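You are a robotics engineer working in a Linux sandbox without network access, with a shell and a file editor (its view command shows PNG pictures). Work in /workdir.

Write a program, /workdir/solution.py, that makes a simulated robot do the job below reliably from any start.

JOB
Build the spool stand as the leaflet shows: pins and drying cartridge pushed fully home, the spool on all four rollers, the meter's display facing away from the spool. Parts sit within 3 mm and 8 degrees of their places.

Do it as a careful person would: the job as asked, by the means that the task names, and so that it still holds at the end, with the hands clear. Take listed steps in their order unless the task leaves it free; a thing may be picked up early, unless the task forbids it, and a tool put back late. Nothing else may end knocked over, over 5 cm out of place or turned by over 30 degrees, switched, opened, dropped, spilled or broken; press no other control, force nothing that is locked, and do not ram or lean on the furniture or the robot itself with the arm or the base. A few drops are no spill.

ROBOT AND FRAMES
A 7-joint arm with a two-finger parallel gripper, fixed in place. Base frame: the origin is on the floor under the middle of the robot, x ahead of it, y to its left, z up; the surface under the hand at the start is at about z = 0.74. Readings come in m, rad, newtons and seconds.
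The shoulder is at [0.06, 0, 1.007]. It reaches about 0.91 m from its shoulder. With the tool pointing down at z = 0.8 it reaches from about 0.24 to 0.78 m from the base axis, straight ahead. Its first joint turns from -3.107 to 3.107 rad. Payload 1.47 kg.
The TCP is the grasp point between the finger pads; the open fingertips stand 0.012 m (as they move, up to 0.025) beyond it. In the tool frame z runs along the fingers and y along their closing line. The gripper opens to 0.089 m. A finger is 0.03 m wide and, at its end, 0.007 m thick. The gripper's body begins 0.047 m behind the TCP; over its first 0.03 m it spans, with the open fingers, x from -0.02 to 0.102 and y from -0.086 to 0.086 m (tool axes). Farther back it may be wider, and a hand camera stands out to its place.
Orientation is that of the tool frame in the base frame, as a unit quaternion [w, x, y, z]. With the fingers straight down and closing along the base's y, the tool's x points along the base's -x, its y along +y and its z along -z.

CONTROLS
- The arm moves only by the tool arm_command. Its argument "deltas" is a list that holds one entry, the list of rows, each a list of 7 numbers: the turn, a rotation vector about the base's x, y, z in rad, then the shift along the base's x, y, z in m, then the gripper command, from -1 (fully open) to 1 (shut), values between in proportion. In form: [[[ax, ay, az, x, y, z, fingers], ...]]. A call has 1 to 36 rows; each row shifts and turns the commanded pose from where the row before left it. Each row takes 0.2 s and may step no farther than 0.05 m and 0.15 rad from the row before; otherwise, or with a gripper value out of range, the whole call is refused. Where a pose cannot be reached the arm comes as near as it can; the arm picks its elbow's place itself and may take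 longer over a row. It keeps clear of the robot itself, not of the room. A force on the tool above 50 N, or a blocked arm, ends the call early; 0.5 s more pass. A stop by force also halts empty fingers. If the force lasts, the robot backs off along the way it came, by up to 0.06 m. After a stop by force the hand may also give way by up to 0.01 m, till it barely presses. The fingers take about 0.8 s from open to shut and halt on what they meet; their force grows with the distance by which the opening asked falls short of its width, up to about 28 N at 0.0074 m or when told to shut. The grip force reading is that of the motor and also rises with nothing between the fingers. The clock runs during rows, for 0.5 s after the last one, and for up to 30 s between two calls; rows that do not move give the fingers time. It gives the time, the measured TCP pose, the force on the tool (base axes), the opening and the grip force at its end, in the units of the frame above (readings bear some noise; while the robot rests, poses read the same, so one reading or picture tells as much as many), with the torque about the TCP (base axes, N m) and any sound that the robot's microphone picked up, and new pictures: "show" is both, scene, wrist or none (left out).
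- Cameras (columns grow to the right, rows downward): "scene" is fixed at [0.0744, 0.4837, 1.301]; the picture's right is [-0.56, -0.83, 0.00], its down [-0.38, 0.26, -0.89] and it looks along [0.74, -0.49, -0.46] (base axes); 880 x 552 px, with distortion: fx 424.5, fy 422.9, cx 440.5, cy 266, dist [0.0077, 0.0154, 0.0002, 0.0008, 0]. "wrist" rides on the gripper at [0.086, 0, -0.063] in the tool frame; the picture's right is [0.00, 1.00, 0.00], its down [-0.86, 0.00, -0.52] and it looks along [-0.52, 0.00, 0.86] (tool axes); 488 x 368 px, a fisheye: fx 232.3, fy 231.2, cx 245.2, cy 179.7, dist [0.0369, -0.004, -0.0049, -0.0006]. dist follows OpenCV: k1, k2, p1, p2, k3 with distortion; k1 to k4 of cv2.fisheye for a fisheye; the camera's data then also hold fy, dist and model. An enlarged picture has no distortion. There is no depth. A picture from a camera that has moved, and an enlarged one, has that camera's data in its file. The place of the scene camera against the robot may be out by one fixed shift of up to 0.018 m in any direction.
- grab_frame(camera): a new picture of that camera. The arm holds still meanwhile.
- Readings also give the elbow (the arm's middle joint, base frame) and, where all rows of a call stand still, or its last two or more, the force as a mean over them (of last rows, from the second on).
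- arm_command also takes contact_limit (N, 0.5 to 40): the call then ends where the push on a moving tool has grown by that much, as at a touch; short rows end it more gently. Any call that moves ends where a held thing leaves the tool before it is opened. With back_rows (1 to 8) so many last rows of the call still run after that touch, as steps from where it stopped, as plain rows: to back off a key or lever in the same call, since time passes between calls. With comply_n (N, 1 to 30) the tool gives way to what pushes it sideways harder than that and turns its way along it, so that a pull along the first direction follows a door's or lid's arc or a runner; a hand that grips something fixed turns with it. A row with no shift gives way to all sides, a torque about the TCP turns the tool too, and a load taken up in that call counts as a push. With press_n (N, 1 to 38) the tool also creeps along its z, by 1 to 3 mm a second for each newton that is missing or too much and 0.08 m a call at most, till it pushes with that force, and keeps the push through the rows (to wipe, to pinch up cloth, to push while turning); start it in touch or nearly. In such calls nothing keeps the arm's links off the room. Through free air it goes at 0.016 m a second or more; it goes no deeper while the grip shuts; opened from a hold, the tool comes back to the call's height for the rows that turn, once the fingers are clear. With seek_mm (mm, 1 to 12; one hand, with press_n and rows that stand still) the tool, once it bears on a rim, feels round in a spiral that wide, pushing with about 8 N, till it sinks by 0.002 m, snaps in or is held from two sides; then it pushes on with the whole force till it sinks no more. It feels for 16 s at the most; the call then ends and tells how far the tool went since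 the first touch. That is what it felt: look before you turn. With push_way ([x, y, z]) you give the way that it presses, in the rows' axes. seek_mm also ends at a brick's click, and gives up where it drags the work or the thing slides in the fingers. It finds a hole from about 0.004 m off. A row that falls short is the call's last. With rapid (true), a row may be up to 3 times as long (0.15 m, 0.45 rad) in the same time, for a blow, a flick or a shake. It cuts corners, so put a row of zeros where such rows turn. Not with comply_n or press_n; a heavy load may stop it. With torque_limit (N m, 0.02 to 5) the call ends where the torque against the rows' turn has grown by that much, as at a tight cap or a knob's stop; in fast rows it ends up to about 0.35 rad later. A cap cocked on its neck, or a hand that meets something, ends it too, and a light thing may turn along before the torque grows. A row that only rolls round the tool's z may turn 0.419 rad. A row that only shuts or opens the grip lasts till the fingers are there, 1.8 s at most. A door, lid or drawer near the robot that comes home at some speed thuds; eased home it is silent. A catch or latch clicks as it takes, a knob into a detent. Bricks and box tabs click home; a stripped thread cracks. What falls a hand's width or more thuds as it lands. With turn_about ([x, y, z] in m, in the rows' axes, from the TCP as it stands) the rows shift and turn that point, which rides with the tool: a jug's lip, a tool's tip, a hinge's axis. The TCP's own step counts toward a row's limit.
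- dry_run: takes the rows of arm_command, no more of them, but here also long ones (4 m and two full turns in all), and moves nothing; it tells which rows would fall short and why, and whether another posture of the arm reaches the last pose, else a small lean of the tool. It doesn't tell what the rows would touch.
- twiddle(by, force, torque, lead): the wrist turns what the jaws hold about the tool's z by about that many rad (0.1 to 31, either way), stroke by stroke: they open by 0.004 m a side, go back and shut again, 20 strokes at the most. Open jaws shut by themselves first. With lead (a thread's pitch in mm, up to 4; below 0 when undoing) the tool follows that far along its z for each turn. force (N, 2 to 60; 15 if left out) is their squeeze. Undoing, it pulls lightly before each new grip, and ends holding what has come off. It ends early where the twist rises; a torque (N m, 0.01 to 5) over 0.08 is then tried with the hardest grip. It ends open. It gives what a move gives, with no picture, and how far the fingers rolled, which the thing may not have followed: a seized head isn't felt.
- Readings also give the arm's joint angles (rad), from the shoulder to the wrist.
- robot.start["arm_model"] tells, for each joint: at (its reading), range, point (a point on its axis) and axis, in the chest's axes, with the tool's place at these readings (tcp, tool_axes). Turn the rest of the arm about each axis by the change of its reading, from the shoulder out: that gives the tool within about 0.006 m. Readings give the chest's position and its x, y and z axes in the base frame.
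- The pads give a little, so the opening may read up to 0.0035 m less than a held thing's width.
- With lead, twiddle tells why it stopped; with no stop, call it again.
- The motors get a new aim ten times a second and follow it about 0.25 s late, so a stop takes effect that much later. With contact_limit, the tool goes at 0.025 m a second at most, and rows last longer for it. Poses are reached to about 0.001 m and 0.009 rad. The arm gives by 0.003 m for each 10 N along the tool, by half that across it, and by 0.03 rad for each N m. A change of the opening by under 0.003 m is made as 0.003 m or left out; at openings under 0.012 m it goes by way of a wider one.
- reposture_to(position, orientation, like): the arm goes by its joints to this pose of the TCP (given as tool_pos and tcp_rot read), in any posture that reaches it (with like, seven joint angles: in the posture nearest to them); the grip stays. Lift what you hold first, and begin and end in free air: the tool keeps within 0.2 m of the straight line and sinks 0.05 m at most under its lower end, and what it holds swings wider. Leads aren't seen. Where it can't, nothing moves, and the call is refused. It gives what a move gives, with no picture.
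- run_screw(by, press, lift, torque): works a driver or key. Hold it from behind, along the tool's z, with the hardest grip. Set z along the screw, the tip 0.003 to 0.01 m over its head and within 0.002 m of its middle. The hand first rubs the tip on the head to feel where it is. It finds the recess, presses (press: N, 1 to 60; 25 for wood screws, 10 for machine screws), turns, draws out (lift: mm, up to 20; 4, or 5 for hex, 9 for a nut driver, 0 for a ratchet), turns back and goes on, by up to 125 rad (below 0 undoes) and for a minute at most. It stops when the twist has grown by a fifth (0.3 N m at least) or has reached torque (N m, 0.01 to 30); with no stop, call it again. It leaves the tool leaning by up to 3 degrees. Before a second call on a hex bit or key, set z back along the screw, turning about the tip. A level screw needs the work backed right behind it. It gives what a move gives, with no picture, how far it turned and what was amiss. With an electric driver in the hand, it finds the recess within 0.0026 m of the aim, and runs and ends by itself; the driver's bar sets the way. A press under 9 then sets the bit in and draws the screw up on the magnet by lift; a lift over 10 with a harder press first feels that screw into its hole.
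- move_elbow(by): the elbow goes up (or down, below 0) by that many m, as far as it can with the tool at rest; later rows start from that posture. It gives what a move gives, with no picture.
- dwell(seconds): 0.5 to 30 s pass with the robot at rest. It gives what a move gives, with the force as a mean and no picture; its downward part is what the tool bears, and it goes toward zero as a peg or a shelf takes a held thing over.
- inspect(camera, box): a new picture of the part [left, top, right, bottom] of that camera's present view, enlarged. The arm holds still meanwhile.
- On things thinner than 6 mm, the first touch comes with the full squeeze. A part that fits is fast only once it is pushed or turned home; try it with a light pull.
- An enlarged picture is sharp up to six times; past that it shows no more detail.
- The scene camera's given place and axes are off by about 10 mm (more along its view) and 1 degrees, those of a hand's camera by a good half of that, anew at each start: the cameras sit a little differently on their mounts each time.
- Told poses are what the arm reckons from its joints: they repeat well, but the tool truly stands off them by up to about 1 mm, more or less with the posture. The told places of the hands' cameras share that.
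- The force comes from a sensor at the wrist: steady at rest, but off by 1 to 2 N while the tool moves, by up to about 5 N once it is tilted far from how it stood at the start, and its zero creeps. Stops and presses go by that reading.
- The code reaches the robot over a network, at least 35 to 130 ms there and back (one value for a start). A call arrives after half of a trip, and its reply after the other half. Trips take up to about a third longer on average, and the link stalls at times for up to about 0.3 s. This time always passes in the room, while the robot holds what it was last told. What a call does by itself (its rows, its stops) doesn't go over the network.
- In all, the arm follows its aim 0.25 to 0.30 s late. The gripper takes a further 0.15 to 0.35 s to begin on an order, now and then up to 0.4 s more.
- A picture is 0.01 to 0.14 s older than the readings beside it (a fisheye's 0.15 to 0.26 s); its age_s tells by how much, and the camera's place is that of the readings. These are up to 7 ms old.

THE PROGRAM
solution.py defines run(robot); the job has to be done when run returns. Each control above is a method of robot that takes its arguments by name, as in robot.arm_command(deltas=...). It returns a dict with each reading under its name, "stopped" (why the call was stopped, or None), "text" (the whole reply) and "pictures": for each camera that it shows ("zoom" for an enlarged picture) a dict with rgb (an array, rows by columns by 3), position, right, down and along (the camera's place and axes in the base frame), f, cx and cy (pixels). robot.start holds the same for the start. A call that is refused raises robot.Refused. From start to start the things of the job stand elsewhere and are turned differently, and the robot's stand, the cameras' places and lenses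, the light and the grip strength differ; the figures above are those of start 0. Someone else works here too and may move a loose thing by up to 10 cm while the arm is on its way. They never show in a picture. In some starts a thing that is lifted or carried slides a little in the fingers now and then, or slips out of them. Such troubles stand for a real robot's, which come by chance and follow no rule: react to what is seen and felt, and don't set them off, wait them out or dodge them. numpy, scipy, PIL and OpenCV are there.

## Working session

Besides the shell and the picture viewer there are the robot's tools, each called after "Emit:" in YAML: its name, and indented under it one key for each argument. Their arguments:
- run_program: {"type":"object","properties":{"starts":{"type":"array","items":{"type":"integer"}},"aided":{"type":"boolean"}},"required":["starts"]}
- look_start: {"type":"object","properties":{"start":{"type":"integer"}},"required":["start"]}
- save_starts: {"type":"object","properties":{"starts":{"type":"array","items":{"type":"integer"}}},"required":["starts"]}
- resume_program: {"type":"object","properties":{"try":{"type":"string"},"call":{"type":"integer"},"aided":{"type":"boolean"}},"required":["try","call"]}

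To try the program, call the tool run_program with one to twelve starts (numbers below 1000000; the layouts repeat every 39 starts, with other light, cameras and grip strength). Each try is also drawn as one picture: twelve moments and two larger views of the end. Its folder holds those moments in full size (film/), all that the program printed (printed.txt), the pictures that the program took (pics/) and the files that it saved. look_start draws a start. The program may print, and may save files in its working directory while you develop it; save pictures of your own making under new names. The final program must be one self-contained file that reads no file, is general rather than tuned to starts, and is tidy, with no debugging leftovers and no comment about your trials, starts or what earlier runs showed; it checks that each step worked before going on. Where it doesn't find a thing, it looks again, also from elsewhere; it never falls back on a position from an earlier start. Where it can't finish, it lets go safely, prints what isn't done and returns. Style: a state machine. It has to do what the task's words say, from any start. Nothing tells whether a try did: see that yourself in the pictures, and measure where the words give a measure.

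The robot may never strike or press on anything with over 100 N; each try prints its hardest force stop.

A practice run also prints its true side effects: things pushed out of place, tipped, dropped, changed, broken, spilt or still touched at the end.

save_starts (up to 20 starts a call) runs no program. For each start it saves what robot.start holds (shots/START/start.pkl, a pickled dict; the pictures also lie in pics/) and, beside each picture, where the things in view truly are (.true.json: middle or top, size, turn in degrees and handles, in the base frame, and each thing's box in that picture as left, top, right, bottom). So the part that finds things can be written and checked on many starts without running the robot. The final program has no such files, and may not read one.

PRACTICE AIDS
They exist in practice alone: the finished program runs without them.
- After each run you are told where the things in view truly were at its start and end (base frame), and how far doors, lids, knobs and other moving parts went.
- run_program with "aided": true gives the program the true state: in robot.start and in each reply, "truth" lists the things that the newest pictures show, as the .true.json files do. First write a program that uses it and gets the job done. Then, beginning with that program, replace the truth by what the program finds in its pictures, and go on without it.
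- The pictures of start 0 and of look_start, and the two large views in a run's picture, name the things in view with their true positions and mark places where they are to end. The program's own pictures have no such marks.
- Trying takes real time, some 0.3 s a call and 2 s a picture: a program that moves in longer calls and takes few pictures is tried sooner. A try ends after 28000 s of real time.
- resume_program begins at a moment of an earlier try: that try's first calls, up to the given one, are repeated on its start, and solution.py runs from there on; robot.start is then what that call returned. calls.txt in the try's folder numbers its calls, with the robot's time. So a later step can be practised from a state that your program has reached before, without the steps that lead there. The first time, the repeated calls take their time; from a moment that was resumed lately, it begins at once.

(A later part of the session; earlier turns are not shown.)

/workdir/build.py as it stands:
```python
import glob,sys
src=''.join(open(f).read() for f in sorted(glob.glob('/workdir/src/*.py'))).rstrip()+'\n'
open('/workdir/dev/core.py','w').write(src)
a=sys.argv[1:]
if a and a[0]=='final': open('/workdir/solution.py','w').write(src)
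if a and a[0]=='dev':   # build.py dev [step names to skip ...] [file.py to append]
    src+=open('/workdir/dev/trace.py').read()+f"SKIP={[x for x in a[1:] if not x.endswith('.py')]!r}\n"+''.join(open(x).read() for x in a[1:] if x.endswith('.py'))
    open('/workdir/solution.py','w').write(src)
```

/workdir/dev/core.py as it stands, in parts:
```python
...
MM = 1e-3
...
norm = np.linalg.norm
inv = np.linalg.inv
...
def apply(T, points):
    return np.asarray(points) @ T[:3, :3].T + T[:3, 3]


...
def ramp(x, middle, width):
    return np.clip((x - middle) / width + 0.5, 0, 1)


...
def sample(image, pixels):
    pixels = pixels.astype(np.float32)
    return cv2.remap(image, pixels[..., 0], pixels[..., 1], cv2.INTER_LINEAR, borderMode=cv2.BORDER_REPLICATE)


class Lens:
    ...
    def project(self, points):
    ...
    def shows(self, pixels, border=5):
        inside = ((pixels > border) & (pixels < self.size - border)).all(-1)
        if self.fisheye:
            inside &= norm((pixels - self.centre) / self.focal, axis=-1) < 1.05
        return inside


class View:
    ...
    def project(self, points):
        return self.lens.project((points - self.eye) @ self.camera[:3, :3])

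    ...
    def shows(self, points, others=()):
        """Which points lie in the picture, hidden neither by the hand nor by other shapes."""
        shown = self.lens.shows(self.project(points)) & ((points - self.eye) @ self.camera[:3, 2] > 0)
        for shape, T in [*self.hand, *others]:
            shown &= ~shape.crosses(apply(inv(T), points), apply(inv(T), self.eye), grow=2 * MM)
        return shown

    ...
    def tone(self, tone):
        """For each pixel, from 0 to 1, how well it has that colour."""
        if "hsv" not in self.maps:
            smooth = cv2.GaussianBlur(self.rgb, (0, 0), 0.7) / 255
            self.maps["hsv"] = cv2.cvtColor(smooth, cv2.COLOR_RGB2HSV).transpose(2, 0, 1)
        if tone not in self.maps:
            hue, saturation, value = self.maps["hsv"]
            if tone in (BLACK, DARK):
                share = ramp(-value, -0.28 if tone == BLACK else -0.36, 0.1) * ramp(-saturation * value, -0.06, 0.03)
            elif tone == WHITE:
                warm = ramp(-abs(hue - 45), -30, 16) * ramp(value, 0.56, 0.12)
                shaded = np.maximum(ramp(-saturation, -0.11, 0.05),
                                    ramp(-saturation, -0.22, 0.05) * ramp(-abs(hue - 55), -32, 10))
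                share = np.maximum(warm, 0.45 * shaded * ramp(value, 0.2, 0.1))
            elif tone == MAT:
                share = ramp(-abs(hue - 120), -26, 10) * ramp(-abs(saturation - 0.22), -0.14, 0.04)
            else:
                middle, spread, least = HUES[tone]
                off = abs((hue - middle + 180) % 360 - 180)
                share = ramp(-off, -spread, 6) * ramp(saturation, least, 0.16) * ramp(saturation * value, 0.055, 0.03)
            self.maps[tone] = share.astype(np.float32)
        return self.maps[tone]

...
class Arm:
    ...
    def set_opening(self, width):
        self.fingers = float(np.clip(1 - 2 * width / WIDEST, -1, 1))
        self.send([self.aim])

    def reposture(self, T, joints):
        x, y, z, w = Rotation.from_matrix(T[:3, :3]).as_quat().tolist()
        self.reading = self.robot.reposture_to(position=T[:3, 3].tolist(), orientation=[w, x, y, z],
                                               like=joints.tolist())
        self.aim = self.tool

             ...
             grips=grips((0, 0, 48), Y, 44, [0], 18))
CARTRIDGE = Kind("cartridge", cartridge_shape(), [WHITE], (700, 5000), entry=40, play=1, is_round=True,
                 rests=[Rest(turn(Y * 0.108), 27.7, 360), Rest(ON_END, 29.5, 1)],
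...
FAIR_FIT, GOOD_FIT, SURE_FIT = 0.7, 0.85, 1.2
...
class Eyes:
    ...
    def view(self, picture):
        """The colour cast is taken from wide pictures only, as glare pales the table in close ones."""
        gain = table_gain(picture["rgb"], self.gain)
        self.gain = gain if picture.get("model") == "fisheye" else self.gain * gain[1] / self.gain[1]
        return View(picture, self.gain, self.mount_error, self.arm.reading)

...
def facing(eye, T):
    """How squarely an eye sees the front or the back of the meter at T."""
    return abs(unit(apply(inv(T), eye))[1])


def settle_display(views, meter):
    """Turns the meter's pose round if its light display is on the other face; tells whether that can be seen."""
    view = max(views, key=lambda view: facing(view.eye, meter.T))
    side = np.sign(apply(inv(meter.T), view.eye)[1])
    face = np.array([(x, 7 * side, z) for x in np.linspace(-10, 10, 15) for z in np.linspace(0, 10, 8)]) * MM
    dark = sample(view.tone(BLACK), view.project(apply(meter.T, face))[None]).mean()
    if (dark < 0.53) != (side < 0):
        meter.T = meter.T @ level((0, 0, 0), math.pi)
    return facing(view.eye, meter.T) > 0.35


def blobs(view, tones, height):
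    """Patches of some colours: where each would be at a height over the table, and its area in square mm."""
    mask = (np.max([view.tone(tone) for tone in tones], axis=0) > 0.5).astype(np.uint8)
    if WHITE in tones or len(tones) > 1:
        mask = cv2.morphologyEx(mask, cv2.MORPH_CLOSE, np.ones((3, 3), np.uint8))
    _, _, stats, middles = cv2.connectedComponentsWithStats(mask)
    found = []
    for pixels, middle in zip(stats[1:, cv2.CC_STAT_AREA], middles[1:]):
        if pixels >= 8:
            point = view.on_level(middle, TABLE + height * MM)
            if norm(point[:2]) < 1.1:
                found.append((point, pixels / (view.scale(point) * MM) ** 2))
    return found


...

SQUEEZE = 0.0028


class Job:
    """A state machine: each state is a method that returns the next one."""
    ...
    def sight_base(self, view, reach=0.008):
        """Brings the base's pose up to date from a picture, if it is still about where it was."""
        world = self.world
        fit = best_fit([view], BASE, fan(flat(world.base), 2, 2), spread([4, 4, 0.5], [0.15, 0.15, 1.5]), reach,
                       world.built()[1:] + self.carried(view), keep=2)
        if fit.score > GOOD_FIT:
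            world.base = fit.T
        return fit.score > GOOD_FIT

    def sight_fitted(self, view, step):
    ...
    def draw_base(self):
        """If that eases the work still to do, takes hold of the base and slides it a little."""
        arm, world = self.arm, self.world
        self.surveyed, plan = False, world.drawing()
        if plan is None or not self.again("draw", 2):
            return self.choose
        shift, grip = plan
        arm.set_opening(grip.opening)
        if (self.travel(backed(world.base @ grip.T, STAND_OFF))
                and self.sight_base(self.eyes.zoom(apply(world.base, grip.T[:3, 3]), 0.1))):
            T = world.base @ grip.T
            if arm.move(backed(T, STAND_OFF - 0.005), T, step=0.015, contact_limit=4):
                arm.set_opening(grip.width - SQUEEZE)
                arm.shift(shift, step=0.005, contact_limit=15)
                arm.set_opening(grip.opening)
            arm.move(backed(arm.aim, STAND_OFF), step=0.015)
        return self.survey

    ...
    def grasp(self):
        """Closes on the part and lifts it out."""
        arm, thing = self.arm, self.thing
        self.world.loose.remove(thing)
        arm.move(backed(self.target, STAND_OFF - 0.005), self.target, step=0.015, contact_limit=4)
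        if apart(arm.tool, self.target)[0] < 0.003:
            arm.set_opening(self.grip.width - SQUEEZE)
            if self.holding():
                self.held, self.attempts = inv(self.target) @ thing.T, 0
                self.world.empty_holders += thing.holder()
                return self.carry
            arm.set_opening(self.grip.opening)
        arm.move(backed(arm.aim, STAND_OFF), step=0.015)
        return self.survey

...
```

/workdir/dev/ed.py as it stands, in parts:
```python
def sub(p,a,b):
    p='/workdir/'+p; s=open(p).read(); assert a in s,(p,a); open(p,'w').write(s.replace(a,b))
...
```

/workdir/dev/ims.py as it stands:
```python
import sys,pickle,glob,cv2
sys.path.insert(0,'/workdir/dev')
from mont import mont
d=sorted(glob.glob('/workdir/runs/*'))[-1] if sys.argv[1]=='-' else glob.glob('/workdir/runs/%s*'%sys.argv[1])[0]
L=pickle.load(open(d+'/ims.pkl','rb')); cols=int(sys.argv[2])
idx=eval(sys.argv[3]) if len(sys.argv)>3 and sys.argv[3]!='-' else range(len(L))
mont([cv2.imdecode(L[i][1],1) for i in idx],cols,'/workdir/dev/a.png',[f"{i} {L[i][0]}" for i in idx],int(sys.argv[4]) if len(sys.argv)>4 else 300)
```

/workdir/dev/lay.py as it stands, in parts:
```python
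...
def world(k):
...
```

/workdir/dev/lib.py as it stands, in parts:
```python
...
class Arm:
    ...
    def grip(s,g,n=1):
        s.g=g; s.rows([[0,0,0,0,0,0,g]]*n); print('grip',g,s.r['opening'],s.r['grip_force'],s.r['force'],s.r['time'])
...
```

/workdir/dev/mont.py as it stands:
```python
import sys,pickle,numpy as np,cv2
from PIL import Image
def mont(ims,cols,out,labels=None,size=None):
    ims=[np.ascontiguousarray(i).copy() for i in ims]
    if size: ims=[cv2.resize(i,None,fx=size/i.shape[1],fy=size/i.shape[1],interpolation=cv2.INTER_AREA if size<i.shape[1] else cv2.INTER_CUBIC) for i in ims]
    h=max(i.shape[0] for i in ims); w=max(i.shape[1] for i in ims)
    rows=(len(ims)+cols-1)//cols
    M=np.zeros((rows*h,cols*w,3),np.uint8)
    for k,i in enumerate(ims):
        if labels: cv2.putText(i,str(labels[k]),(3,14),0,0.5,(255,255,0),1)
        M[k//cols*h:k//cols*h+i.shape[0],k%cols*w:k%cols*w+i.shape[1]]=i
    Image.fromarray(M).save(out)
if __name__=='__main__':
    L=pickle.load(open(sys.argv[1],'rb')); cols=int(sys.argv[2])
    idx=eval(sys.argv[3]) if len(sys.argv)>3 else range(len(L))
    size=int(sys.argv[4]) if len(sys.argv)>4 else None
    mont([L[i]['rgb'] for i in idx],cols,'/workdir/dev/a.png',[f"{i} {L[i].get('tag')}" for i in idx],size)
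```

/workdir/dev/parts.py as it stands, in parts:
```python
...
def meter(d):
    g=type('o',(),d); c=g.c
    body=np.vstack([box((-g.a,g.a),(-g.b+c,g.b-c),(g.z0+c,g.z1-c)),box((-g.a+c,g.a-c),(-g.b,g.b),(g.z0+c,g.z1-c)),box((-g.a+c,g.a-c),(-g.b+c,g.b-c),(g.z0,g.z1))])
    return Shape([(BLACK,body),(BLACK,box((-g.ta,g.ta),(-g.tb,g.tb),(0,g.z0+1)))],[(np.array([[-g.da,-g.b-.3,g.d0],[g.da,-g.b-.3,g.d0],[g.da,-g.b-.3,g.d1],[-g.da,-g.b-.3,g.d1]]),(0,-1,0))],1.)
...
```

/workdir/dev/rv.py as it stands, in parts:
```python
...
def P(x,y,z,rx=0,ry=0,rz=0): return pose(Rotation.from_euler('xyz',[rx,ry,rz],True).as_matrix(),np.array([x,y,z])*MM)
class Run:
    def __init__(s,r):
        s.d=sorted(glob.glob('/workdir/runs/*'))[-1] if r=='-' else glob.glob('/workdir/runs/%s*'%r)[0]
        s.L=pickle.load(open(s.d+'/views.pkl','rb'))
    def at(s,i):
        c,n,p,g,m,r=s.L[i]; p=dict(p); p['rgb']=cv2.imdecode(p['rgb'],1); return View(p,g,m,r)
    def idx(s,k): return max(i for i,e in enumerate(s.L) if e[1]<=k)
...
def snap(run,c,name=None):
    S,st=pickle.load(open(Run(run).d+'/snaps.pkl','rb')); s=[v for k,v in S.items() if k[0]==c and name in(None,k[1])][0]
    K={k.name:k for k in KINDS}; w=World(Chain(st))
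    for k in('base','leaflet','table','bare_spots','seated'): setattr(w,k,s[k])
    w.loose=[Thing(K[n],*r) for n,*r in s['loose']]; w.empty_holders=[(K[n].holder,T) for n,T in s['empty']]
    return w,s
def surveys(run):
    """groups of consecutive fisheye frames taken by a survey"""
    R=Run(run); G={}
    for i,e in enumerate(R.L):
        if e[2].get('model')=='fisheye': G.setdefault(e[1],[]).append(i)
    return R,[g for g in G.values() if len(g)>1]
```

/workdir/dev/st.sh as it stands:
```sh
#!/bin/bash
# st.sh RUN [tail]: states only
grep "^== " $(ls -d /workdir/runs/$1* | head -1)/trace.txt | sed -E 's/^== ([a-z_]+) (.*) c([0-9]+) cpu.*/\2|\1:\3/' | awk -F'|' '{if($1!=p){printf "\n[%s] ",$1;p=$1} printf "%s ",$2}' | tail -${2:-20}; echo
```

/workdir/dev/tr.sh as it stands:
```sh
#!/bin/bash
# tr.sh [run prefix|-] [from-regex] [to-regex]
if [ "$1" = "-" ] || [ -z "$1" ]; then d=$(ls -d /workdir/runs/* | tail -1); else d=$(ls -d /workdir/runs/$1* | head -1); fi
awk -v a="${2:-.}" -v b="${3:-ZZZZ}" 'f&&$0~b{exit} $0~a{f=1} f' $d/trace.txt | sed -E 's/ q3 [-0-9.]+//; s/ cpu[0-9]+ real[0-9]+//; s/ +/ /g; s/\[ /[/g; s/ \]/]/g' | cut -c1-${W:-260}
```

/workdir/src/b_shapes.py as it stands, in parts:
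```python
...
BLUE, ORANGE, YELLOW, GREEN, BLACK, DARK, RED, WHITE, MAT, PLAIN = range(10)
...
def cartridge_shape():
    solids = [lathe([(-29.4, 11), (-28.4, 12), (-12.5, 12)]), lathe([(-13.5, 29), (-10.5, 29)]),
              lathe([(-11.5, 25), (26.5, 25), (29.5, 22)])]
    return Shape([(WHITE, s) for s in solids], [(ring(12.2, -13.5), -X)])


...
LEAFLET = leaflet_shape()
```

View /workdir/dev/a.png

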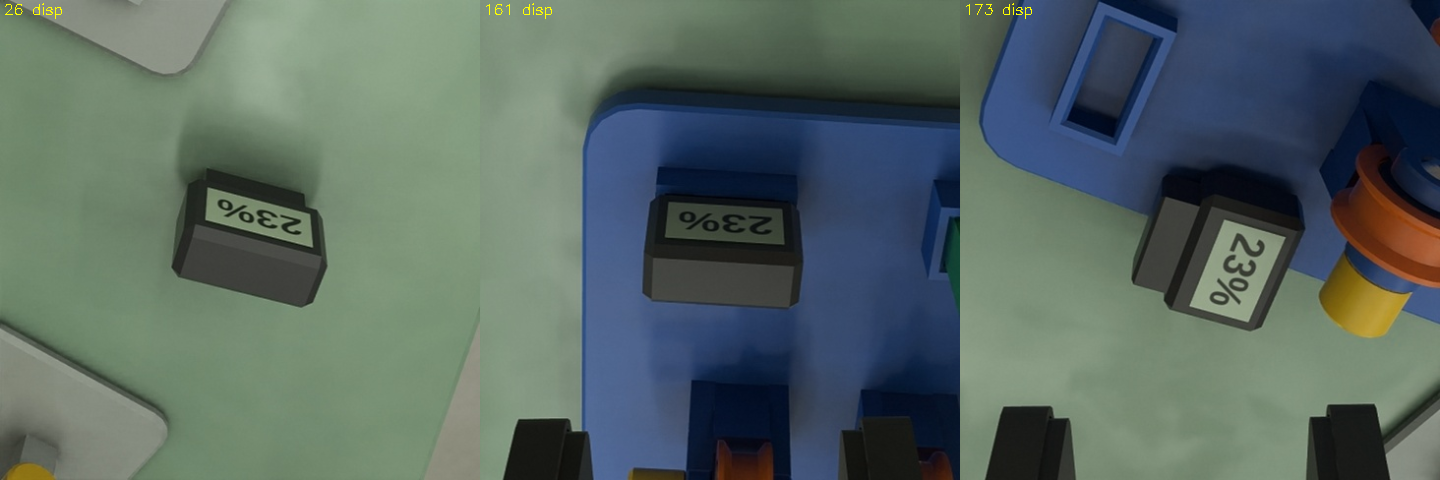

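```bash
cd /workdir; cat > dev/t33.py <<'E'
from rv import *
import re,os
ims=[]
for d in sorted(glob.glob('/workdir/runs/02[6-9]*')+glob.glob('/workdir/runs/03*')):
    if not os.path.exists(d+'/views.pkl'): continue
    R=Run(d.split('/')[-1]+'/'); I=pickle.load(open(d+'/ims.pkl','rb')); idx=[i for i,e in enumerate(I) if e[0]=='disp']
    lines=[l for l in open(d+'/trace.txt') if l.startswith('   display')]
    for k,l in list(zip(idx,lines))[:4]:
        m=re.findall(r'\[(.*?)\]',l); T=P(*np.array(m[0].split(),float),*np.array(m[1].split(),float))
        j=R.idx(k); vs=[R.at(j)]+([R.at(j-1)] if k<60 or True else [])
        f=float([x for x in l.split() if re.match(r'0\.\d{4}',x)][0]); v=min(vs,key=lambda v:abs(facing(v.eye,T)-f))
        side=np.sign(apply(inv(T),v.eye)[1])
        face=np.array([(x,7*side,z) for x in np.linspace(-13,13,27) for z in np.linspace(-5,13,19)])*MM
        b=sample(v.rgb,v.project(apply(T,face))[None])[0].mean(1); lo,hi=np.percentile(b,[20,75])
        print(d[-11:],k,side,'%.2f lo %.0f hi %.0f ratio %.2f'%(facing(v.eye,T),lo,hi,hi/lo))
E
cd dev; python3 t33.py
```

```text
Traceback (most recent call last):
  File "/workdir/dev/t33.py", line 6, in <module>
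    R=Run(d.split('/')[-1]+'/'); I=pickle.load(open(d+'/ims.pkl','rb')); idx=[i for i,e in enumerate(I) if e[0]=='disp']
  File "/workdir/dev/rv.py", line 11, in __init__
    s.L=pickle.load(open(s.d+'/views.pkl','rb'))
                    ~~~~^^^^^^^^^^^^^^^^^^^^^^^
FileNotFoundError: [Errno 2] No such file or directory: '/workdir/runs/026_start39/film/views.pkl'
```

```bash
cd /workdir/dev; sed -i "s#s.d=sorted(glob.glob('/workdir/runs/\*'))\[-1\] if r=='-' else glob.glob('/workdir/runs/%s\*'%r)\[0\]#s.d=sorted(glob.glob('/workdir/runs/*'))[-1] if r=='-' else sorted(glob.glob('/workdir/runs/%s*'%r))[0]#" rv.py; sed -i "s#Run(d.split('/')\[-1\]+'/')#Run(d.split('/')[-1])#" t33.py; sed -i 's#ls -d /workdir/runs/$1\* | head -1#ls -d /workdir/runs/$1* | LC_ALL=C sort | head -1#' st.sh tr.sh; python3 t33.py
```

```text
Traceback (most recent call last):
  File "/workdir/dev/t33.py", line 9, in <module>
    m=re.findall(r'\[(.*?)\]',l); T=P(*np.array(m[0].split(),float),*np.array(m[1].split(),float))
                                                ~^^^
IndexError: list index out of range
```

```bash
cd /workdir/dev; sed -i "s#if l.startswith('   display')\]#if l.startswith('   display') and '[' in l]#" t33.py; python3 t33.py
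```

```text
028_start19 25 1.0 0.24 lo 37 hi 43 ratio 1.15
028_start21 26 1.0 0.52 lo 24 hi 26 ratio 1.11
028_start22 26 -1.0 0.51 lo 31 hi 94 ratio 2.98
028_start36 25 1.0 0.49 lo 28 hi 30 ratio 1.08
028_start36 164 -1.0 0.47 lo 26 hi 75 ratio 2.83
028_start37 26 -1.0 0.58 lo 28 hi 86 ratio 3.05
/029_start0 26 -1.0 0.50 lo 28 hi 82 ratio 2.89
029_start19 25 1.0 0.23 lo 37 hi 42 ratio 1.15
029_start19 150 1.0 0.23 lo 38 hi 44 ratio 1.14
029_start19 159 -1.0 0.58 lo 33 hi 107 ratio 3.31
029_start21 26 1.0 0.51 lo 24 hi 27 ratio 1.12
029_start33 159 1.0 0.86 lo 60 hi 61 ratio 1.03
029_start33 167 1.0 0.87 lo 60 hi 63 ratio 1.04
029_start33 176 1.0 0.86 lo 60 hi 63 ratio 1.04
029_start33 186 -1.0 0.52 lo 23 hi 63 ratio 2.68
029_start36 25 1.0 0.49 lo 28 hi 31 ratio 1.09
029_start36 147 -1.0 0.49 lo 26 hi 75 ratio 2.89
029_start37 26 -1.0 0.59 lo 28 hi 86 ratio 3.08
030_start13 26 -1.0 0.51 lo 23 hi 65 ratio 2.83
030_start19 26 -1.0 0.59 lo 33 hi 108 ratio 3.32
030_start19 149 -1.0 0.48 lo 21 hi 23 ratio 1.07
030_start19 164 1.0 0.50 lo 21 hi 67 ratio 3.19
030_start28 26 -1.0 0.51 lo 37 hi 124 ratio 3.33
030_start28 161 1.0 0.53 lo 18 hi 61 ratio 3.50
030_start28 173 -1.0 0.84 lo 63 hi 146 ratio 2.31
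030_start28 181 -1.0 0.84 lo 64 hi 147 ratio 2.28
/030_start3 26 1.0 0.49 lo 31 hi 32 ratio 1.05
030_start33 29 1.0 0.52 lo 27 hi 29 ratio 1.05
030_start33 163 -1.0 0.51 lo 27 hi 78 ratio 2.93
/030_start8 26 -1.0 0.52 lo 26 hi 81 ratio 3.07
/030_start8 173 1.0 0.50 lo 14 hi 17 ratio 1.23
```

```bash
cd /workdir; python3 dev/ims.py 030_start19 2 "[149,164]" 400 && cp dev/a.png dev/b1.png && python3 dev/ims.py 030_start8 1 "[173]" 400 && python3 -c "
import cv2,numpy as np
a=cv2.imread('dev/b1.png');b=cv2.imread('dev/a.png');cv2.imwrite('dev/a.png',np.hstack([a,b]))" && echo ok; grep -B3 "display" runs/030_start19/trace.txt | tail -9 | cut -c1-200;  grep -B3 "display" runs/030_start8/trace.txt | tail -4 | cut -c1-200; dev/st.sh 030_start19 3
```

```text
ok
   #148 sight_fitted meter [428.9 383.4 767.9] [  0.1  -0.4 -80.1] d [-0.2  0.2  0.2 -6.6 -2.1 12.2] m1.38 s0.97 c0.66 seen1.00 = 1.30
  c291 t561 11 [460.5 394.9 908.6] e [-4.3 -0.7 -1. ] 29 F [-0.7, 0.3, 0.2] w43.9/0 q3 0.8 q7 -2.5  out of reach, approached as far as the arm can: row 10 (row 10: the arm is stretched; short by 0.004
  c293 t563 2 [460.8 394.9 909.6] e [-4.  -0.7  0. ] 29 F [-0.1, 0.1, 0.5] w43.9/0 q3 0.8 q7 -2.5  out of reach, approached as far as the arm can: row 1 (row 1: joint 6 at its end (1 is at the shoulde
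   display True -1.0 0.47745682495446135 0.25002256 [428.9 383.4 767.9] [-0.1  0.4 99.9]
--
   #162 sight_base base [499.  422.8 740.2] [  0.   -0.  -80.6] d [ 0.4  0.2  0.2 -0.7 -0.4 -1.3] m0.27 s0.97 c0.98 seen0.08 = 1.46
   #163 sight_fitted meter [427.8 382.5 767.7] [  0.1  -0.3 -80.7] d [ 0.2 -0.1  0.1 -4.7 -1.7 -0.9] m1.50 s0.95 c0.73 seen0.96 = 1.32
  c343 t656 14 [463.5 395.5 909.7] e [-0.2  0.7  0.3] 3 F [-0.1, 0.0, 0.3] w26.1/0 q3 -0.4 q7 0.3 
   display True 1.0 0.49796720905849506 0.6426656 [427.8 382.5 767.7] [  0.1  -0.3 -80.7]
   #171 sight_base base [408.  388.  739.7] [  0.   -0.  -33.2] d [  0.1   0.   -0.3  -0.   -0.4 -35.3] m0.47 s0.98 c1.00 seen0.17 = 1.48
   #172 sight_fitted meter [389.4 308.  767.1] [  0.1  -0.  -33.5] d [ 0.1 -0.2 -6.1  1.3 -0.5 -5.9] m1.18 s0.93 c0.85 seen0.96 = 1.35
  c314 t554 13 [419.2 332.2 908.7] e [ 0.1  0.7 -0.1] 6 F [-0.5, 0.0, 0.5] w26.0/0 q3 -0.3 q7 0.0 
   display True 1.0 0.5014304682816314 0.6073862 [389.4 308.  767.1] [  0.1  -0.  -33.5]
[spool] draw_base:344 choose:344 reach:344 grasp:348 carry:350 align:352 lower_in:355 release:358 check:360 choose:361 
[cartridge] reach:361 grasp:366 carry:368 align:370 slide_in:373 release:382 check:384 press_home:385 check:397 choose:398 
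[None] review:398 park:402 report:403 
```

View /workdir/dev/a.png

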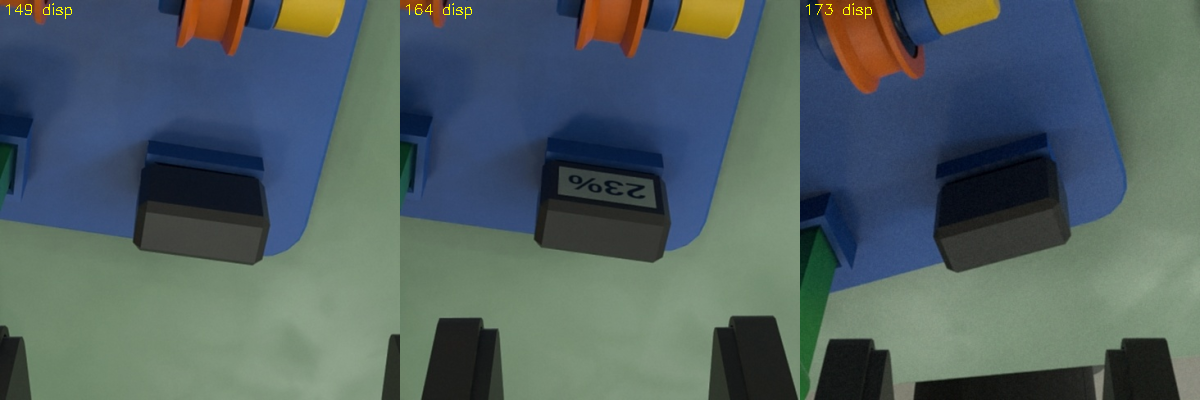

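```bash
cd /workdir; cat dev/ed.py; cat > dev/e1.py <<'E'
from ed import *
sub(G,'''    face = np.array([(x, 7 * side, z) for x in np.linspace(-10, 10, 15) for z in np.linspace(0, 10, 8)]) * MM
    dark = sample(view.tone(BLACK), view.project(apply(meter.T, face))[None]).mean()
    if (dark < 0.53) != (side < 0):
''','''    face = np.array([(x, 7 * side, z) for x in range(-13, 14) for z in range(-5, 14)]) * MM
    dark, light = np.percentile(sample(view.rgb, view.project(apply(meter.T, face))[None]).mean(2), [20, 75])
    if (light > 1.65 * dark) != (side < 0):
''')
sub(D,'''    def reposture(''','''    def squeeze(self, width):
        """Closes on something of a known width, no harder than it takes to hold it firmly."""
        for by in (0.0033, 0.0065):
            self.set_opening(width - by)
            if self.reading["grip_force"] > 13:
                break

    def reposture(''')
sub(H,'''SQUEEZE = 0.0028


''','''''')
sub(H,'arm.set_opening(grip.width - SQUEEZE)','arm.squeeze(grip.width)')
sub(H,'arm.set_opening(self.grip.width - SQUEEZE)','arm.squeeze(self.grip.width)')
sub(H,'''        if fit.score > GOOD_FIT:
            world.base = fit.T
        return fit.score > GOOD_FIT
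''','''        found = fit.score > GOOD_FIT and fit.seen > 0.05
        world.base = fit.T if found else world.base
        return found
''')
E
PYTHONPATH=dev python3 dev/e1.py; python3 build.py dev
cat dev/lay.py | head -70; dev/st.sh 030_start33 2;  W=250 dev/tr.sh 030_start33 "== reach cartridge" | head -50
```

```text
def sub(p,a,b):
    p='/workdir/'+p; s=open(p).read(); assert a in s,(p,a); open(p,'w').write(s.replace(a,b))
def cut(p,a,b,new):
    p='/workdir/'+p; s=open(p).read(); i=s.index(a); j=s.index(b,i) if b else len(s); open(p,'w').write(s[:i]+new+s[j:])
A,B,C,D,E,F,G,H=['src/'+n+'.py' for n in 'a_geometry b_shapes c_vision d_arm e_parts f_world g_eyes h_job'.split()]
import sys,json,os; sys.path.insert(0,'/workdir/dev')
from rv import *
NM={'orange roller':ROLLER,'yellow axle pin':PIN,'small red spool':SPOOL,'white drying cartridge':CARTRIDGE,'green filament guide':GUIDE,'damp meter':METER}
def truth(k):
    L=[]
    for f in sorted(glob.glob(f'/workdir/shots/{k}/pics/*.true.json')):
        for t in json.load(open(f))['things']:
            if not any(t['name']==u['name'] and t['centre']==u['centre'] for u in L): L.append(t)
    return L
def world(k):
    st=pickle.load(open(f'/workdir/shots/{k}/start.pkl','rb')); w=World(Chain(st)); L=truth(k)
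    for t in L:
        c,y=np.array(t['centre']),math.radians(t['yaw'])
        if t['name']=='roller stand base': w.base=level((*c[:2],TABLE),y)
        elif t['name'] in NM:
            K=NM[t['name']]
            if K is METER and t['tilt']>45: w.loose.append(Thing(K,level(c,y)@pose(ON_END),True)); continue
            if K is PIN:
                r=min((np.array(u['centre']) for u in L if u['name']=='orange roller'),key=lambda p:norm(p-c))
                y+=math.pi*(turn(Z*y)[:,0]@(r-c)<0)
            if K is CARTRIDGE:
                r=[u for u in L if u['name']=='cartridge rest']
                if r: y=math.radians(r[0]['yaw']+180)
            w.loose.append(Thing(K,level(c,y+(math.pi/2 if K is ROLLER else 0)),True,bool(K.holder)))
    f=f'/workdir/shots/{k}/table.pkl'
    if not os.path.exists(f):
        pickle.dump(map_table([View(p,table_gain(p['rgb'],np.ones(3,np.float32))) for n,p in st['pictures'].items() if n=='scene']),open(f,'wb'))
    w.table,w.bare_spots,w.leaflet=pickle.load(open(f,'rb'))
    return w
DRAWS=pickle.load(open('/workdir/dev/draws.pkl','rb'))
def why(w,T,opening,back):
    if lean_cost(T)==math.inf: return 'lean'
    z=apply(T,hand_shapes(round(opening/MM)).fingers.hull)[:,2].min()-TABLE
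    if z<.0005: return 'tip%.1f'%(z*1e3)
    if any(w.chain.solve(n,spare=.05) is None for n in(moved(T,back+Z*.03),moved(T,back),T)): return 'ik'
    f,b=np.min([w.gaps(moved(T,back*t),opening,w.solids()) for t in(0,.5,1)],axis=0)
    return 'f%.1f/b%.1f'%(f*1e3,b*1e3)
def upto(k,step):
    w=world(k)
    if (d:=DRAWS[k]) is not None: w.base=moved(w.base,d)
    for s in STEPS[:[x.name for x in STEPS].index(step.name)+1]:
        th=[t for t in w.loose if t.kind is s.kind][0]; w.loose.remove(th); w.empty_holders+=th.holder()
        if s is not step: w.seated[s.name]=s.seat
    return w
[spool] reach:331 grasp:335 carry:337 align:339 lower_in:342 release:345 check:347 choose:348 
[cartridge] reach:348 grasp:352 carry:354 lost:359 survey:361 survey:386 survey:425 choose:449 draw_base:449 choose:449 survey:449 choose:461 draw_base:461 choose:461 survey:461 choose:482 draw_base:482 choose:482 survey:482 choose:506 draw_base:506 choose:506 survey:506 choose:521 draw_base:521 choose:521 survey:521 choose:551 draw_base:551 choose:551 survey:551 choose:582 draw_base:582 choose:582 survey:582 give_up:582 park:582 report:583 
== reach cartridge c348
 c349 t701 1 [483.4 468.9 956.6] e [0.1 0.2 0.3] 6 F [-0.4, -0.3, -0.1] w36.0/0 q7 -1.1 
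 c350 t706 23 [723.6 355.3 981.9] e [0.3 -0.2 0.6] 3 F [0.1, -0.3, 0.1] w36.0/0 q7 0.6 
 c351 t713 5 [723.5 355.5 835.1] e [0.2 -0. -0.2] 2 F [-0.1, -0.1, 0.0] w36.0/0 q7 0.4 
 #175 refit cartridge [696.8 405.2 775.4] [0. 0. 155.4] d [0.7 -0.4 -0.4 0. 0.1 69.3] m0.35 s0.89 c0.41 seen0.88 = 1.10
== grasp cartridge c352
 c353 t716 6 [729. 380.2 791.6] e [0.3 0.1 -0.3] 1 F [0.1, -0.1, -0.2] w36.0/0 q7 0.4 
 c354 t718 1 [729.1 380.3 791.9] e [0.4 0.2 -0.] 1 F [0.1, 0.0, 0.1] w23.7/18 q7 0.4 
== carry cartridge c354 held [-36.8 -0. 23.7] [-150. -7. 180.]
 c355 t720 44 [679.6 369.9 808.5] e [0.3 -0.2 1.] 6 F [0.0, 0.0, 0.3] w20.4/0 q7 0.1 STOP stopped in row 9: the held thing left the tool; the commanded pose is now the measured one
 slip pic 176 None
 slip pic 177 None
 slip pic 178 None
 slip pic 179 None
== lost cartridge c359 held [-36.8 -0. 23.7] [-150. -7. 180.]
 c360 t722 1 [679.1 369.8 808.6] e [-0.2 -0.3 1.1] 5 F [0.0, 0.2, -0.2] w35.7/0 q7 0.1 
 c361 t723 2 [680.1 369.8 838.5] e [0.8 -0.3 1.] 5 F [-0.2, -0.1, -0.2] w35.7/0 q7 0.1 
== survey cartridge c361
 c362 t729 24 [140.8 515.2 1095.] e [-0.1 -0.2 1.2] 6 F [0.1, 0.2, -0.1] w35.7/0 q7 0.1 
 c364 t732 10 [370.8 384.5 1095.3] e [0.1 -0.3 1.5] 6 F [-0.1, -0.1, -0.1] w35.7/0 q7 0.2 
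 c366 t734 10 [510.5 159.8 1094.8] e [0.7 -0.1 1.] 3 F [-0.2, 0.0, 0.2] w35.7/0 q7 0.2 
 #180 find_base base [475.2 495.6 740.4] [-0. 0. -160.1] d [28.9 -13.2 0.4 0.2 0.1 -70.7] m0.77 s0.57 c0.67 seen1.00 = 0.91
 leaflet [690. 550. 740.] [0. 0. -40.]
 c368 t741 15 [591.2 542.6 1094.9] e [0.3 0. 1.1] 6 F [-0.2, -0.1, 0.3] w35.7/0 q7 -0.3 
 c369 t749 6 [620.9 569.4 933.1] e [0.5 -0.3 0.4] 6 F [-0.2, -0.1, 0.2] w35.7/0 q7 -0.2 
 #184 identify cartridge [660.5 614.3 776.] [-0. -0. -130.3] d [-0.4 0.5 0. -0. 0. 30.4] m0.28 s0.30 c0.28 seen1.00 = 0.44
 settled True stored True others [(0.52, 36), (0.37, 28), (0.46, 35), (0.35, 36)]
 c371 t756 15 [648. 524.3 933.5] e [0.4 -0.7 0.8] 6 F [0.0, 0.1, 0.1] w35.7/0 q7 0.8 
 c372 t757 2 [648.1 524.4 928.4] e [0.5 -0.6 0.9] 7 F [-0.1, -0.1, 0.3] w35.7/0 q7 0.8 
 #185 identify cartridge [661.6 613.1 772.1] [-0. 0. -130.8] d [1.2 1. -0.1 0. -0. 21.6] m0.26 s0.18 c0.34 seen1.00 = 0.35
 settled True stored True others [(0.34, 30), (0.31, 30), (0.39, 61), (0.28, 43)]
 c374 t769 18 [154.5 462.6 983.1] e [-0.2 -0.6 1.1] 7 F [-0.2, -0.2, -0.1] w35.7/0 q7 0.1 
 c375 t772 3 [155. 462.6 932.8] e [0.3 -0.6 0.8] 8 F [-0.3, 0.0, 0.0] w35.7/0 q7 0.1 
 #186 identify cartridge [128.7 401.2 767.7] [0. 6.2 80.2] d [-0. -0.2 0. 0. 0.3 2.8] m0.22 s0.27 c0.28 seen1.00 = 0.42
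 settled True stored False others [(0.41, 36), (0.39, 28), (0.37, 36), (0.36, 30)]
 c377 t778 11 [104.4 448.8 933.1] e [0.3 0. 1.1] 8 F [-0.3, -0.1, -0.1] w35.7/0 q7 -1.0 
 #187 identify cartridge [144.5 395. 764.5] [-0.2 6.2 134.5] d [-0.7 1.1 0. 1.9 -2.1 -25.6] m0.14 s0.13 c0.29 seen1.00 = 0.28
 settled True stored False others [(0.26, 37), (0.26, 34), (0.26, 31), (0.35, 24)]
 c379 t790 16 [373.2 249. 932.6] e [0.6 -0.7 0.6] 7 F [-0.5, -0.1, -0.1] w35.7/0 q7 0.1 
 #188 identify cartridge [341.9 223.8 776.] [-0. -0. 133.5] d [0.7 0.8 0. 0. 0. 26.4] m0.24 s0.34 c0.23 seen1.00 = 0.45
 settled True stored True others [(0.51, 27), (0.5, 34), (0.39, 28), (0.37, 28)]
 c381 t797 11 [323.6 268.9 932.7] e [-0.2 -0.4 0.7] 5 F [-0.2, -0.5, -0.1] w35.7/0 q7 -1.0 
 #189 identify cartridge [339. 221.1 775.7] [-0. -0. 133.5] d [-0.5 1.7 -0. 0. 0. -42.9] m0.21 s0.15 c0.30 seen1.00 = 0.30
 settled True stored True others [(0.3, 27), (0.39, 24), (0.29, 39), (0.28, 28)]
 c383 t808 16 [663.1 -56. 932.2] e [0.6 -0.1 0.2] 9 F [-0.3, -0.4, -0.2] w35.7/0 q7 -0.1 
 #190 identify cartridge [616.2 -55.6 776.] [0. -0. -44.5] d [1.2 1.7 -0. -0. -0. -9.3] m0.17 s0.23 c0.35 seen1.00 = 0.40
 settled True stored True others [(0.4, 28), (0.39, 36), (0.42, 28), (0.41, 36)]
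 c385 t815 11 [629.6 -97. 933.4] e [0.3 -0.3 1.4] 8 F [0.2, -0.1, -0.3] w35.7/0 q7 0.9 
 #191 identify cartridge [590.1 -70.5 767.3] [0.2 6.2 46.1] d [-0.2 -0.3 0.1 2.6 3. 36.7] m0.11 s0.15 c0.35 seen1.00 = 0.33
 settled True stored False others [(0.31, 35), (0.28, 39), (0.26, 25), (0.35, 28)]
```

```bash
cd /workdir; grep "identify cartridge" runs/030_start33/trace.txt | awk '$NF>0.7' | cut -c1-150 | head; python3 dev/ims.py 030_start33 3 "[176,179,181,182,183,175]" 520 && echo ok
```

```text
   #35 identify cartridge [696.1 405.6 775.9] [  0.    0.  155.5] d [  0.3  -0.1  -0.1  -0.1  -0.1 -79.2] m0.59 s0.88 c0.30 seen1.00 = 1.03
ok
```

View /workdir/dev/a.png

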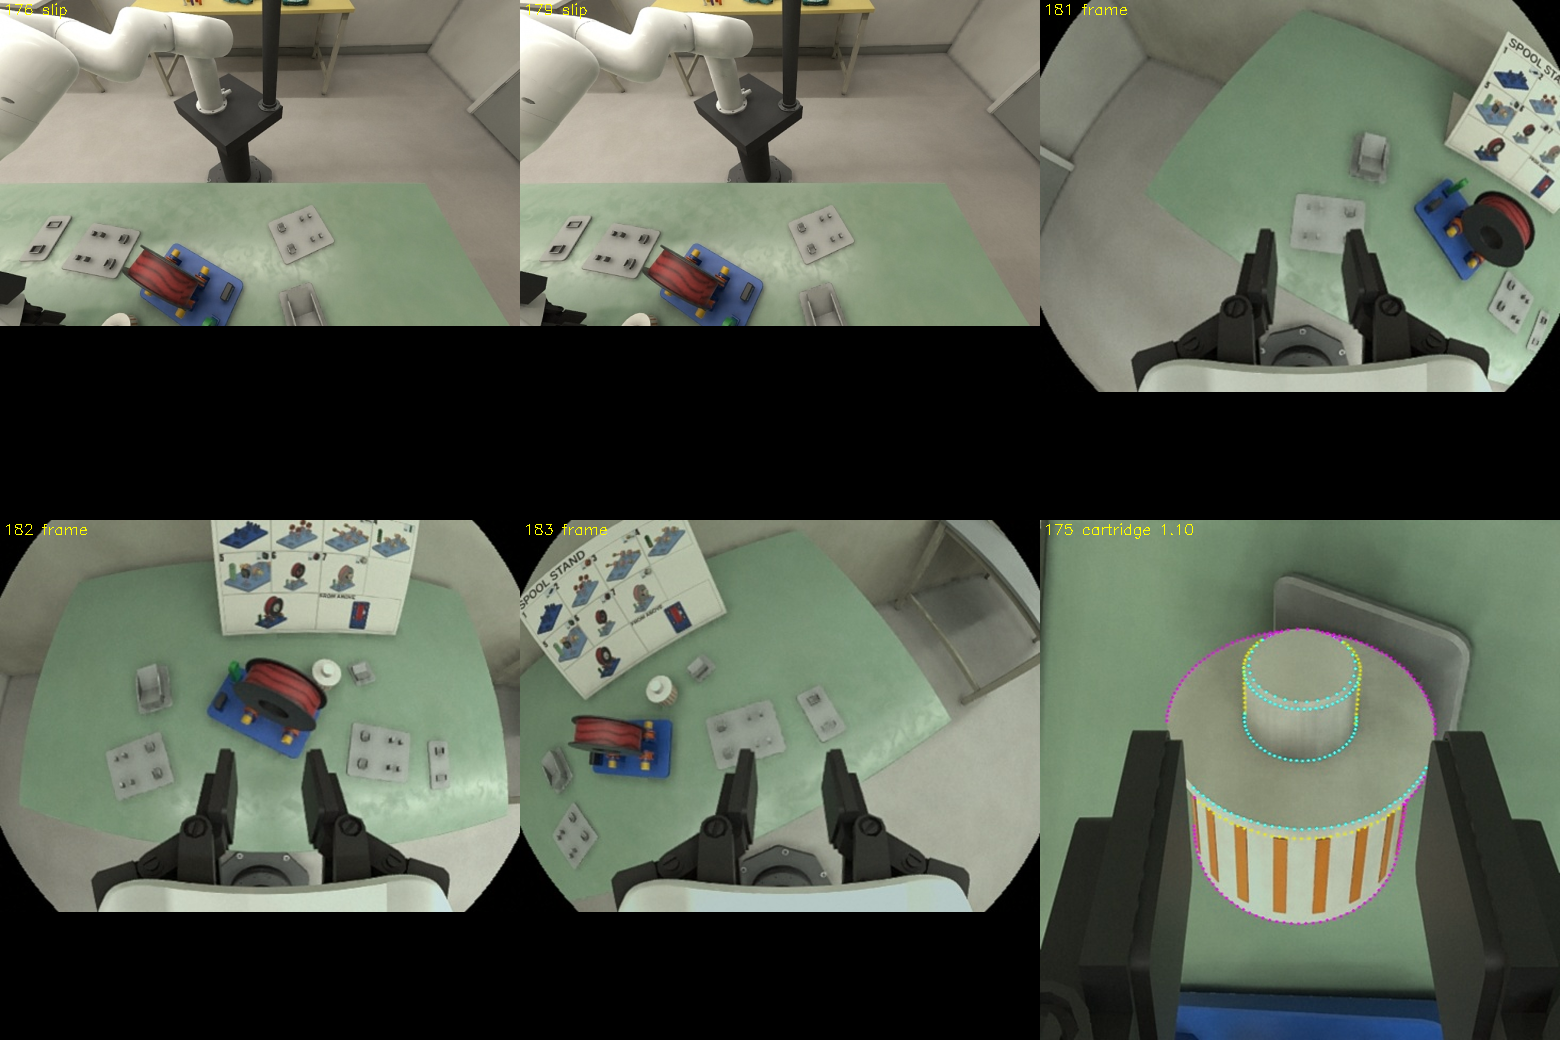

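```bash
cd /workdir/dev; cat > t34.py <<'E'
from rv import *
R,G=surveys('030_start33'); w,s=snap('030_start33',361,'survey'); ims=[]
p0=np.array([.611,.456,.769])
for g in G[-9:][:2]:
  for i in g:
    v=R.at(i); u=v.project(p0+Z*.012)
    if not v.lens.shows(u[None])[0]: continue
    t=v.tone(WHITE); x,y=u.astype(int); hs=v.maps['hsv'][:,y-3:y+4,x-3:x+4].mean((1,2))
    print(i,hs,t[y-3:y+4,x-3:x+4].mean(),[(np.round(p*1e3),round(a)) for p,a in blobs(v,[WHITE],36) if norm(p-p0)<.06], v.shows(p0[None],[(LEAFLET,w.leaflet)]))
    if len(ims)<6: ims+=[np.clip(v.rgb,0,255).astype(np.uint8),cv2.cvtColor((t*255).astype(np.uint8),cv2.COLOR_GRAY2RGB)]
cv2.imwrite('a.png',np.vstack([np.hstack(ims[0::2]),np.hstack(ims[1::2])])[...,::-1])
E
python3 t34.py
```

```text
117 [46.04  0.25  0.26] 0.03433422 [] [ True]
118 [94.34  0.1   0.74] 0.3986051 [(array([608., 473., 776.]), 128), (array([591., 442., 776.]), 45)] [ True]
119 [96.58  0.11  0.69] 0.3470759 [] [ True]
128 [124.19   0.1    0.17] 0.05270071 [] [ True]
129 [13.21  0.43  0.29] 0.04317474 [] [ True]
130 [114.92   0.1    0.71] 0.3941233 [] [ True]
131 [106.52   0.11   0.65] 0.31208447 [] [ True]
```

```bash
cd /workdir/dev; cat > t35.py <<'E'
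from rv import *
def pale(v):
    v.tone(WHITE); h,s,val=v.maps['hsv']
    bg=cv2.medianBlur((np.clip(val,0,1)*255).astype(np.uint8),51)/255+1e-3
    return (ramp(val/bg,1.17,.1)*ramp(-s,-.17,.05)*ramp(val,.6,.1)).astype(np.float32)
R,G=surveys('030_start33'); ims=[]
for i in (118,119,130,131):
    v=R.at(i); t=pale(v); ims+=[np.clip(v.rgb,0,255).astype(np.uint8),(np.dstack([v.tone(WHITE),t,t])*255).astype(np.uint8)]
cv2.imwrite('a.png',np.vstack([np.hstack(ims[0::2]),np.hstack(ims[1::2])])[...,::-1])
E
python3 t35.py && echo ok
```

```text
ok
```

View /workdir/dev/a.png

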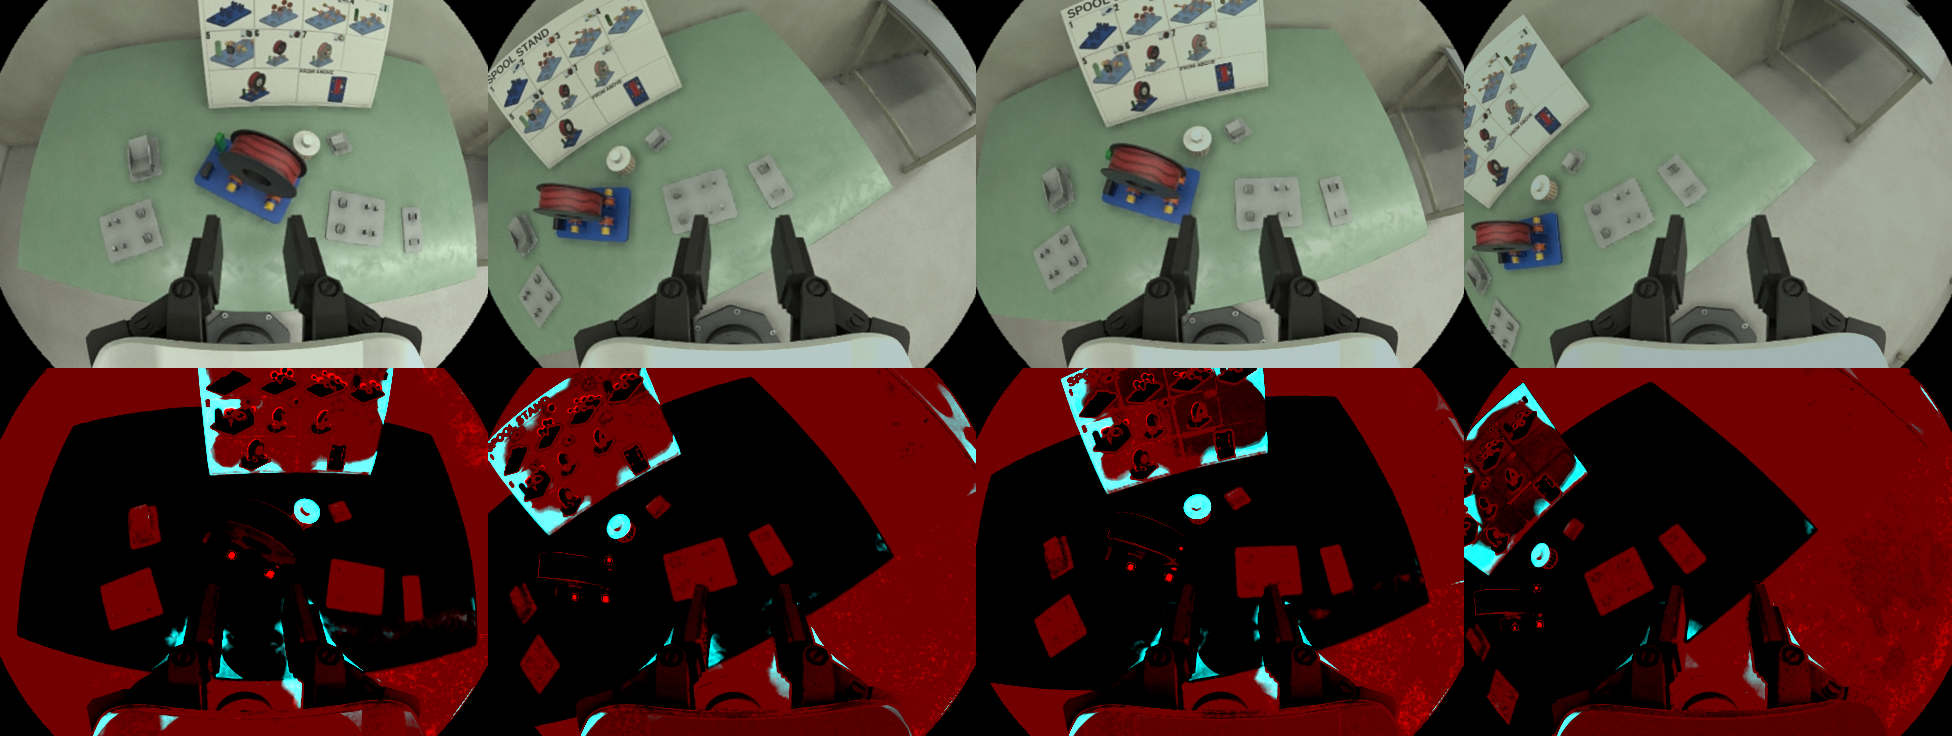

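```bash
cd /workdir; grep -n "DARK" src/*.py | cut -c1-160; cat > dev/e1.py <<'E'
from ed import *
sub(C,'''            elif tone == MAT:''','''            elif tone == PALE:
                around = cv2.medianBlur(np.clip(value * 255, 140, 255).astype(np.uint8), 51) / 255
                share = ramp(value / around, 1.17, 0.1) * ramp(-saturation, -0.17, 0.05)
            elif tone == MAT:''')
sub(E,'cartridge_shape(), [WHITE],','cartridge_shape(), [WHITE, PALE],')
sub(G,'if WHITE in tones or len(tones) > 1:','if len(tones) > 1:')
E
PYTHONPATH=dev python3 dev/e1.py; sed -n 1,12p src/b_shapes.py
```

```text
src/b_shapes.py:3:BLUE, ORANGE, YELLOW, GREEN, BLACK, DARK, RED, WHITE, MAT, PLAIN = range(10)
src/c_vision.py:105:            if tone in (BLACK, DARK):
src/e_parts.py:81:METER = Kind("meter", meter_shape(), [DARK], (280, 1900), entry=8, play=0.4,
# ---------------------------------------------------------------- shapes (drawn in mm)

BLUE, ORANGE, YELLOW, GREEN, BLACK, DARK, RED, WHITE, MAT, PLAIN = range(10)


def box(xs, ys, zs):
    return np.array([[x, y, z] for x in xs for y in ys for z in zs], float)


def ring(radius, x, n=32):
    a = (np.arange(n) + 0.5) * 2 * math.pi / n
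    return np.c_[np.full(n, x), radius * np.cos(a), radius * np.sin(a)]
```

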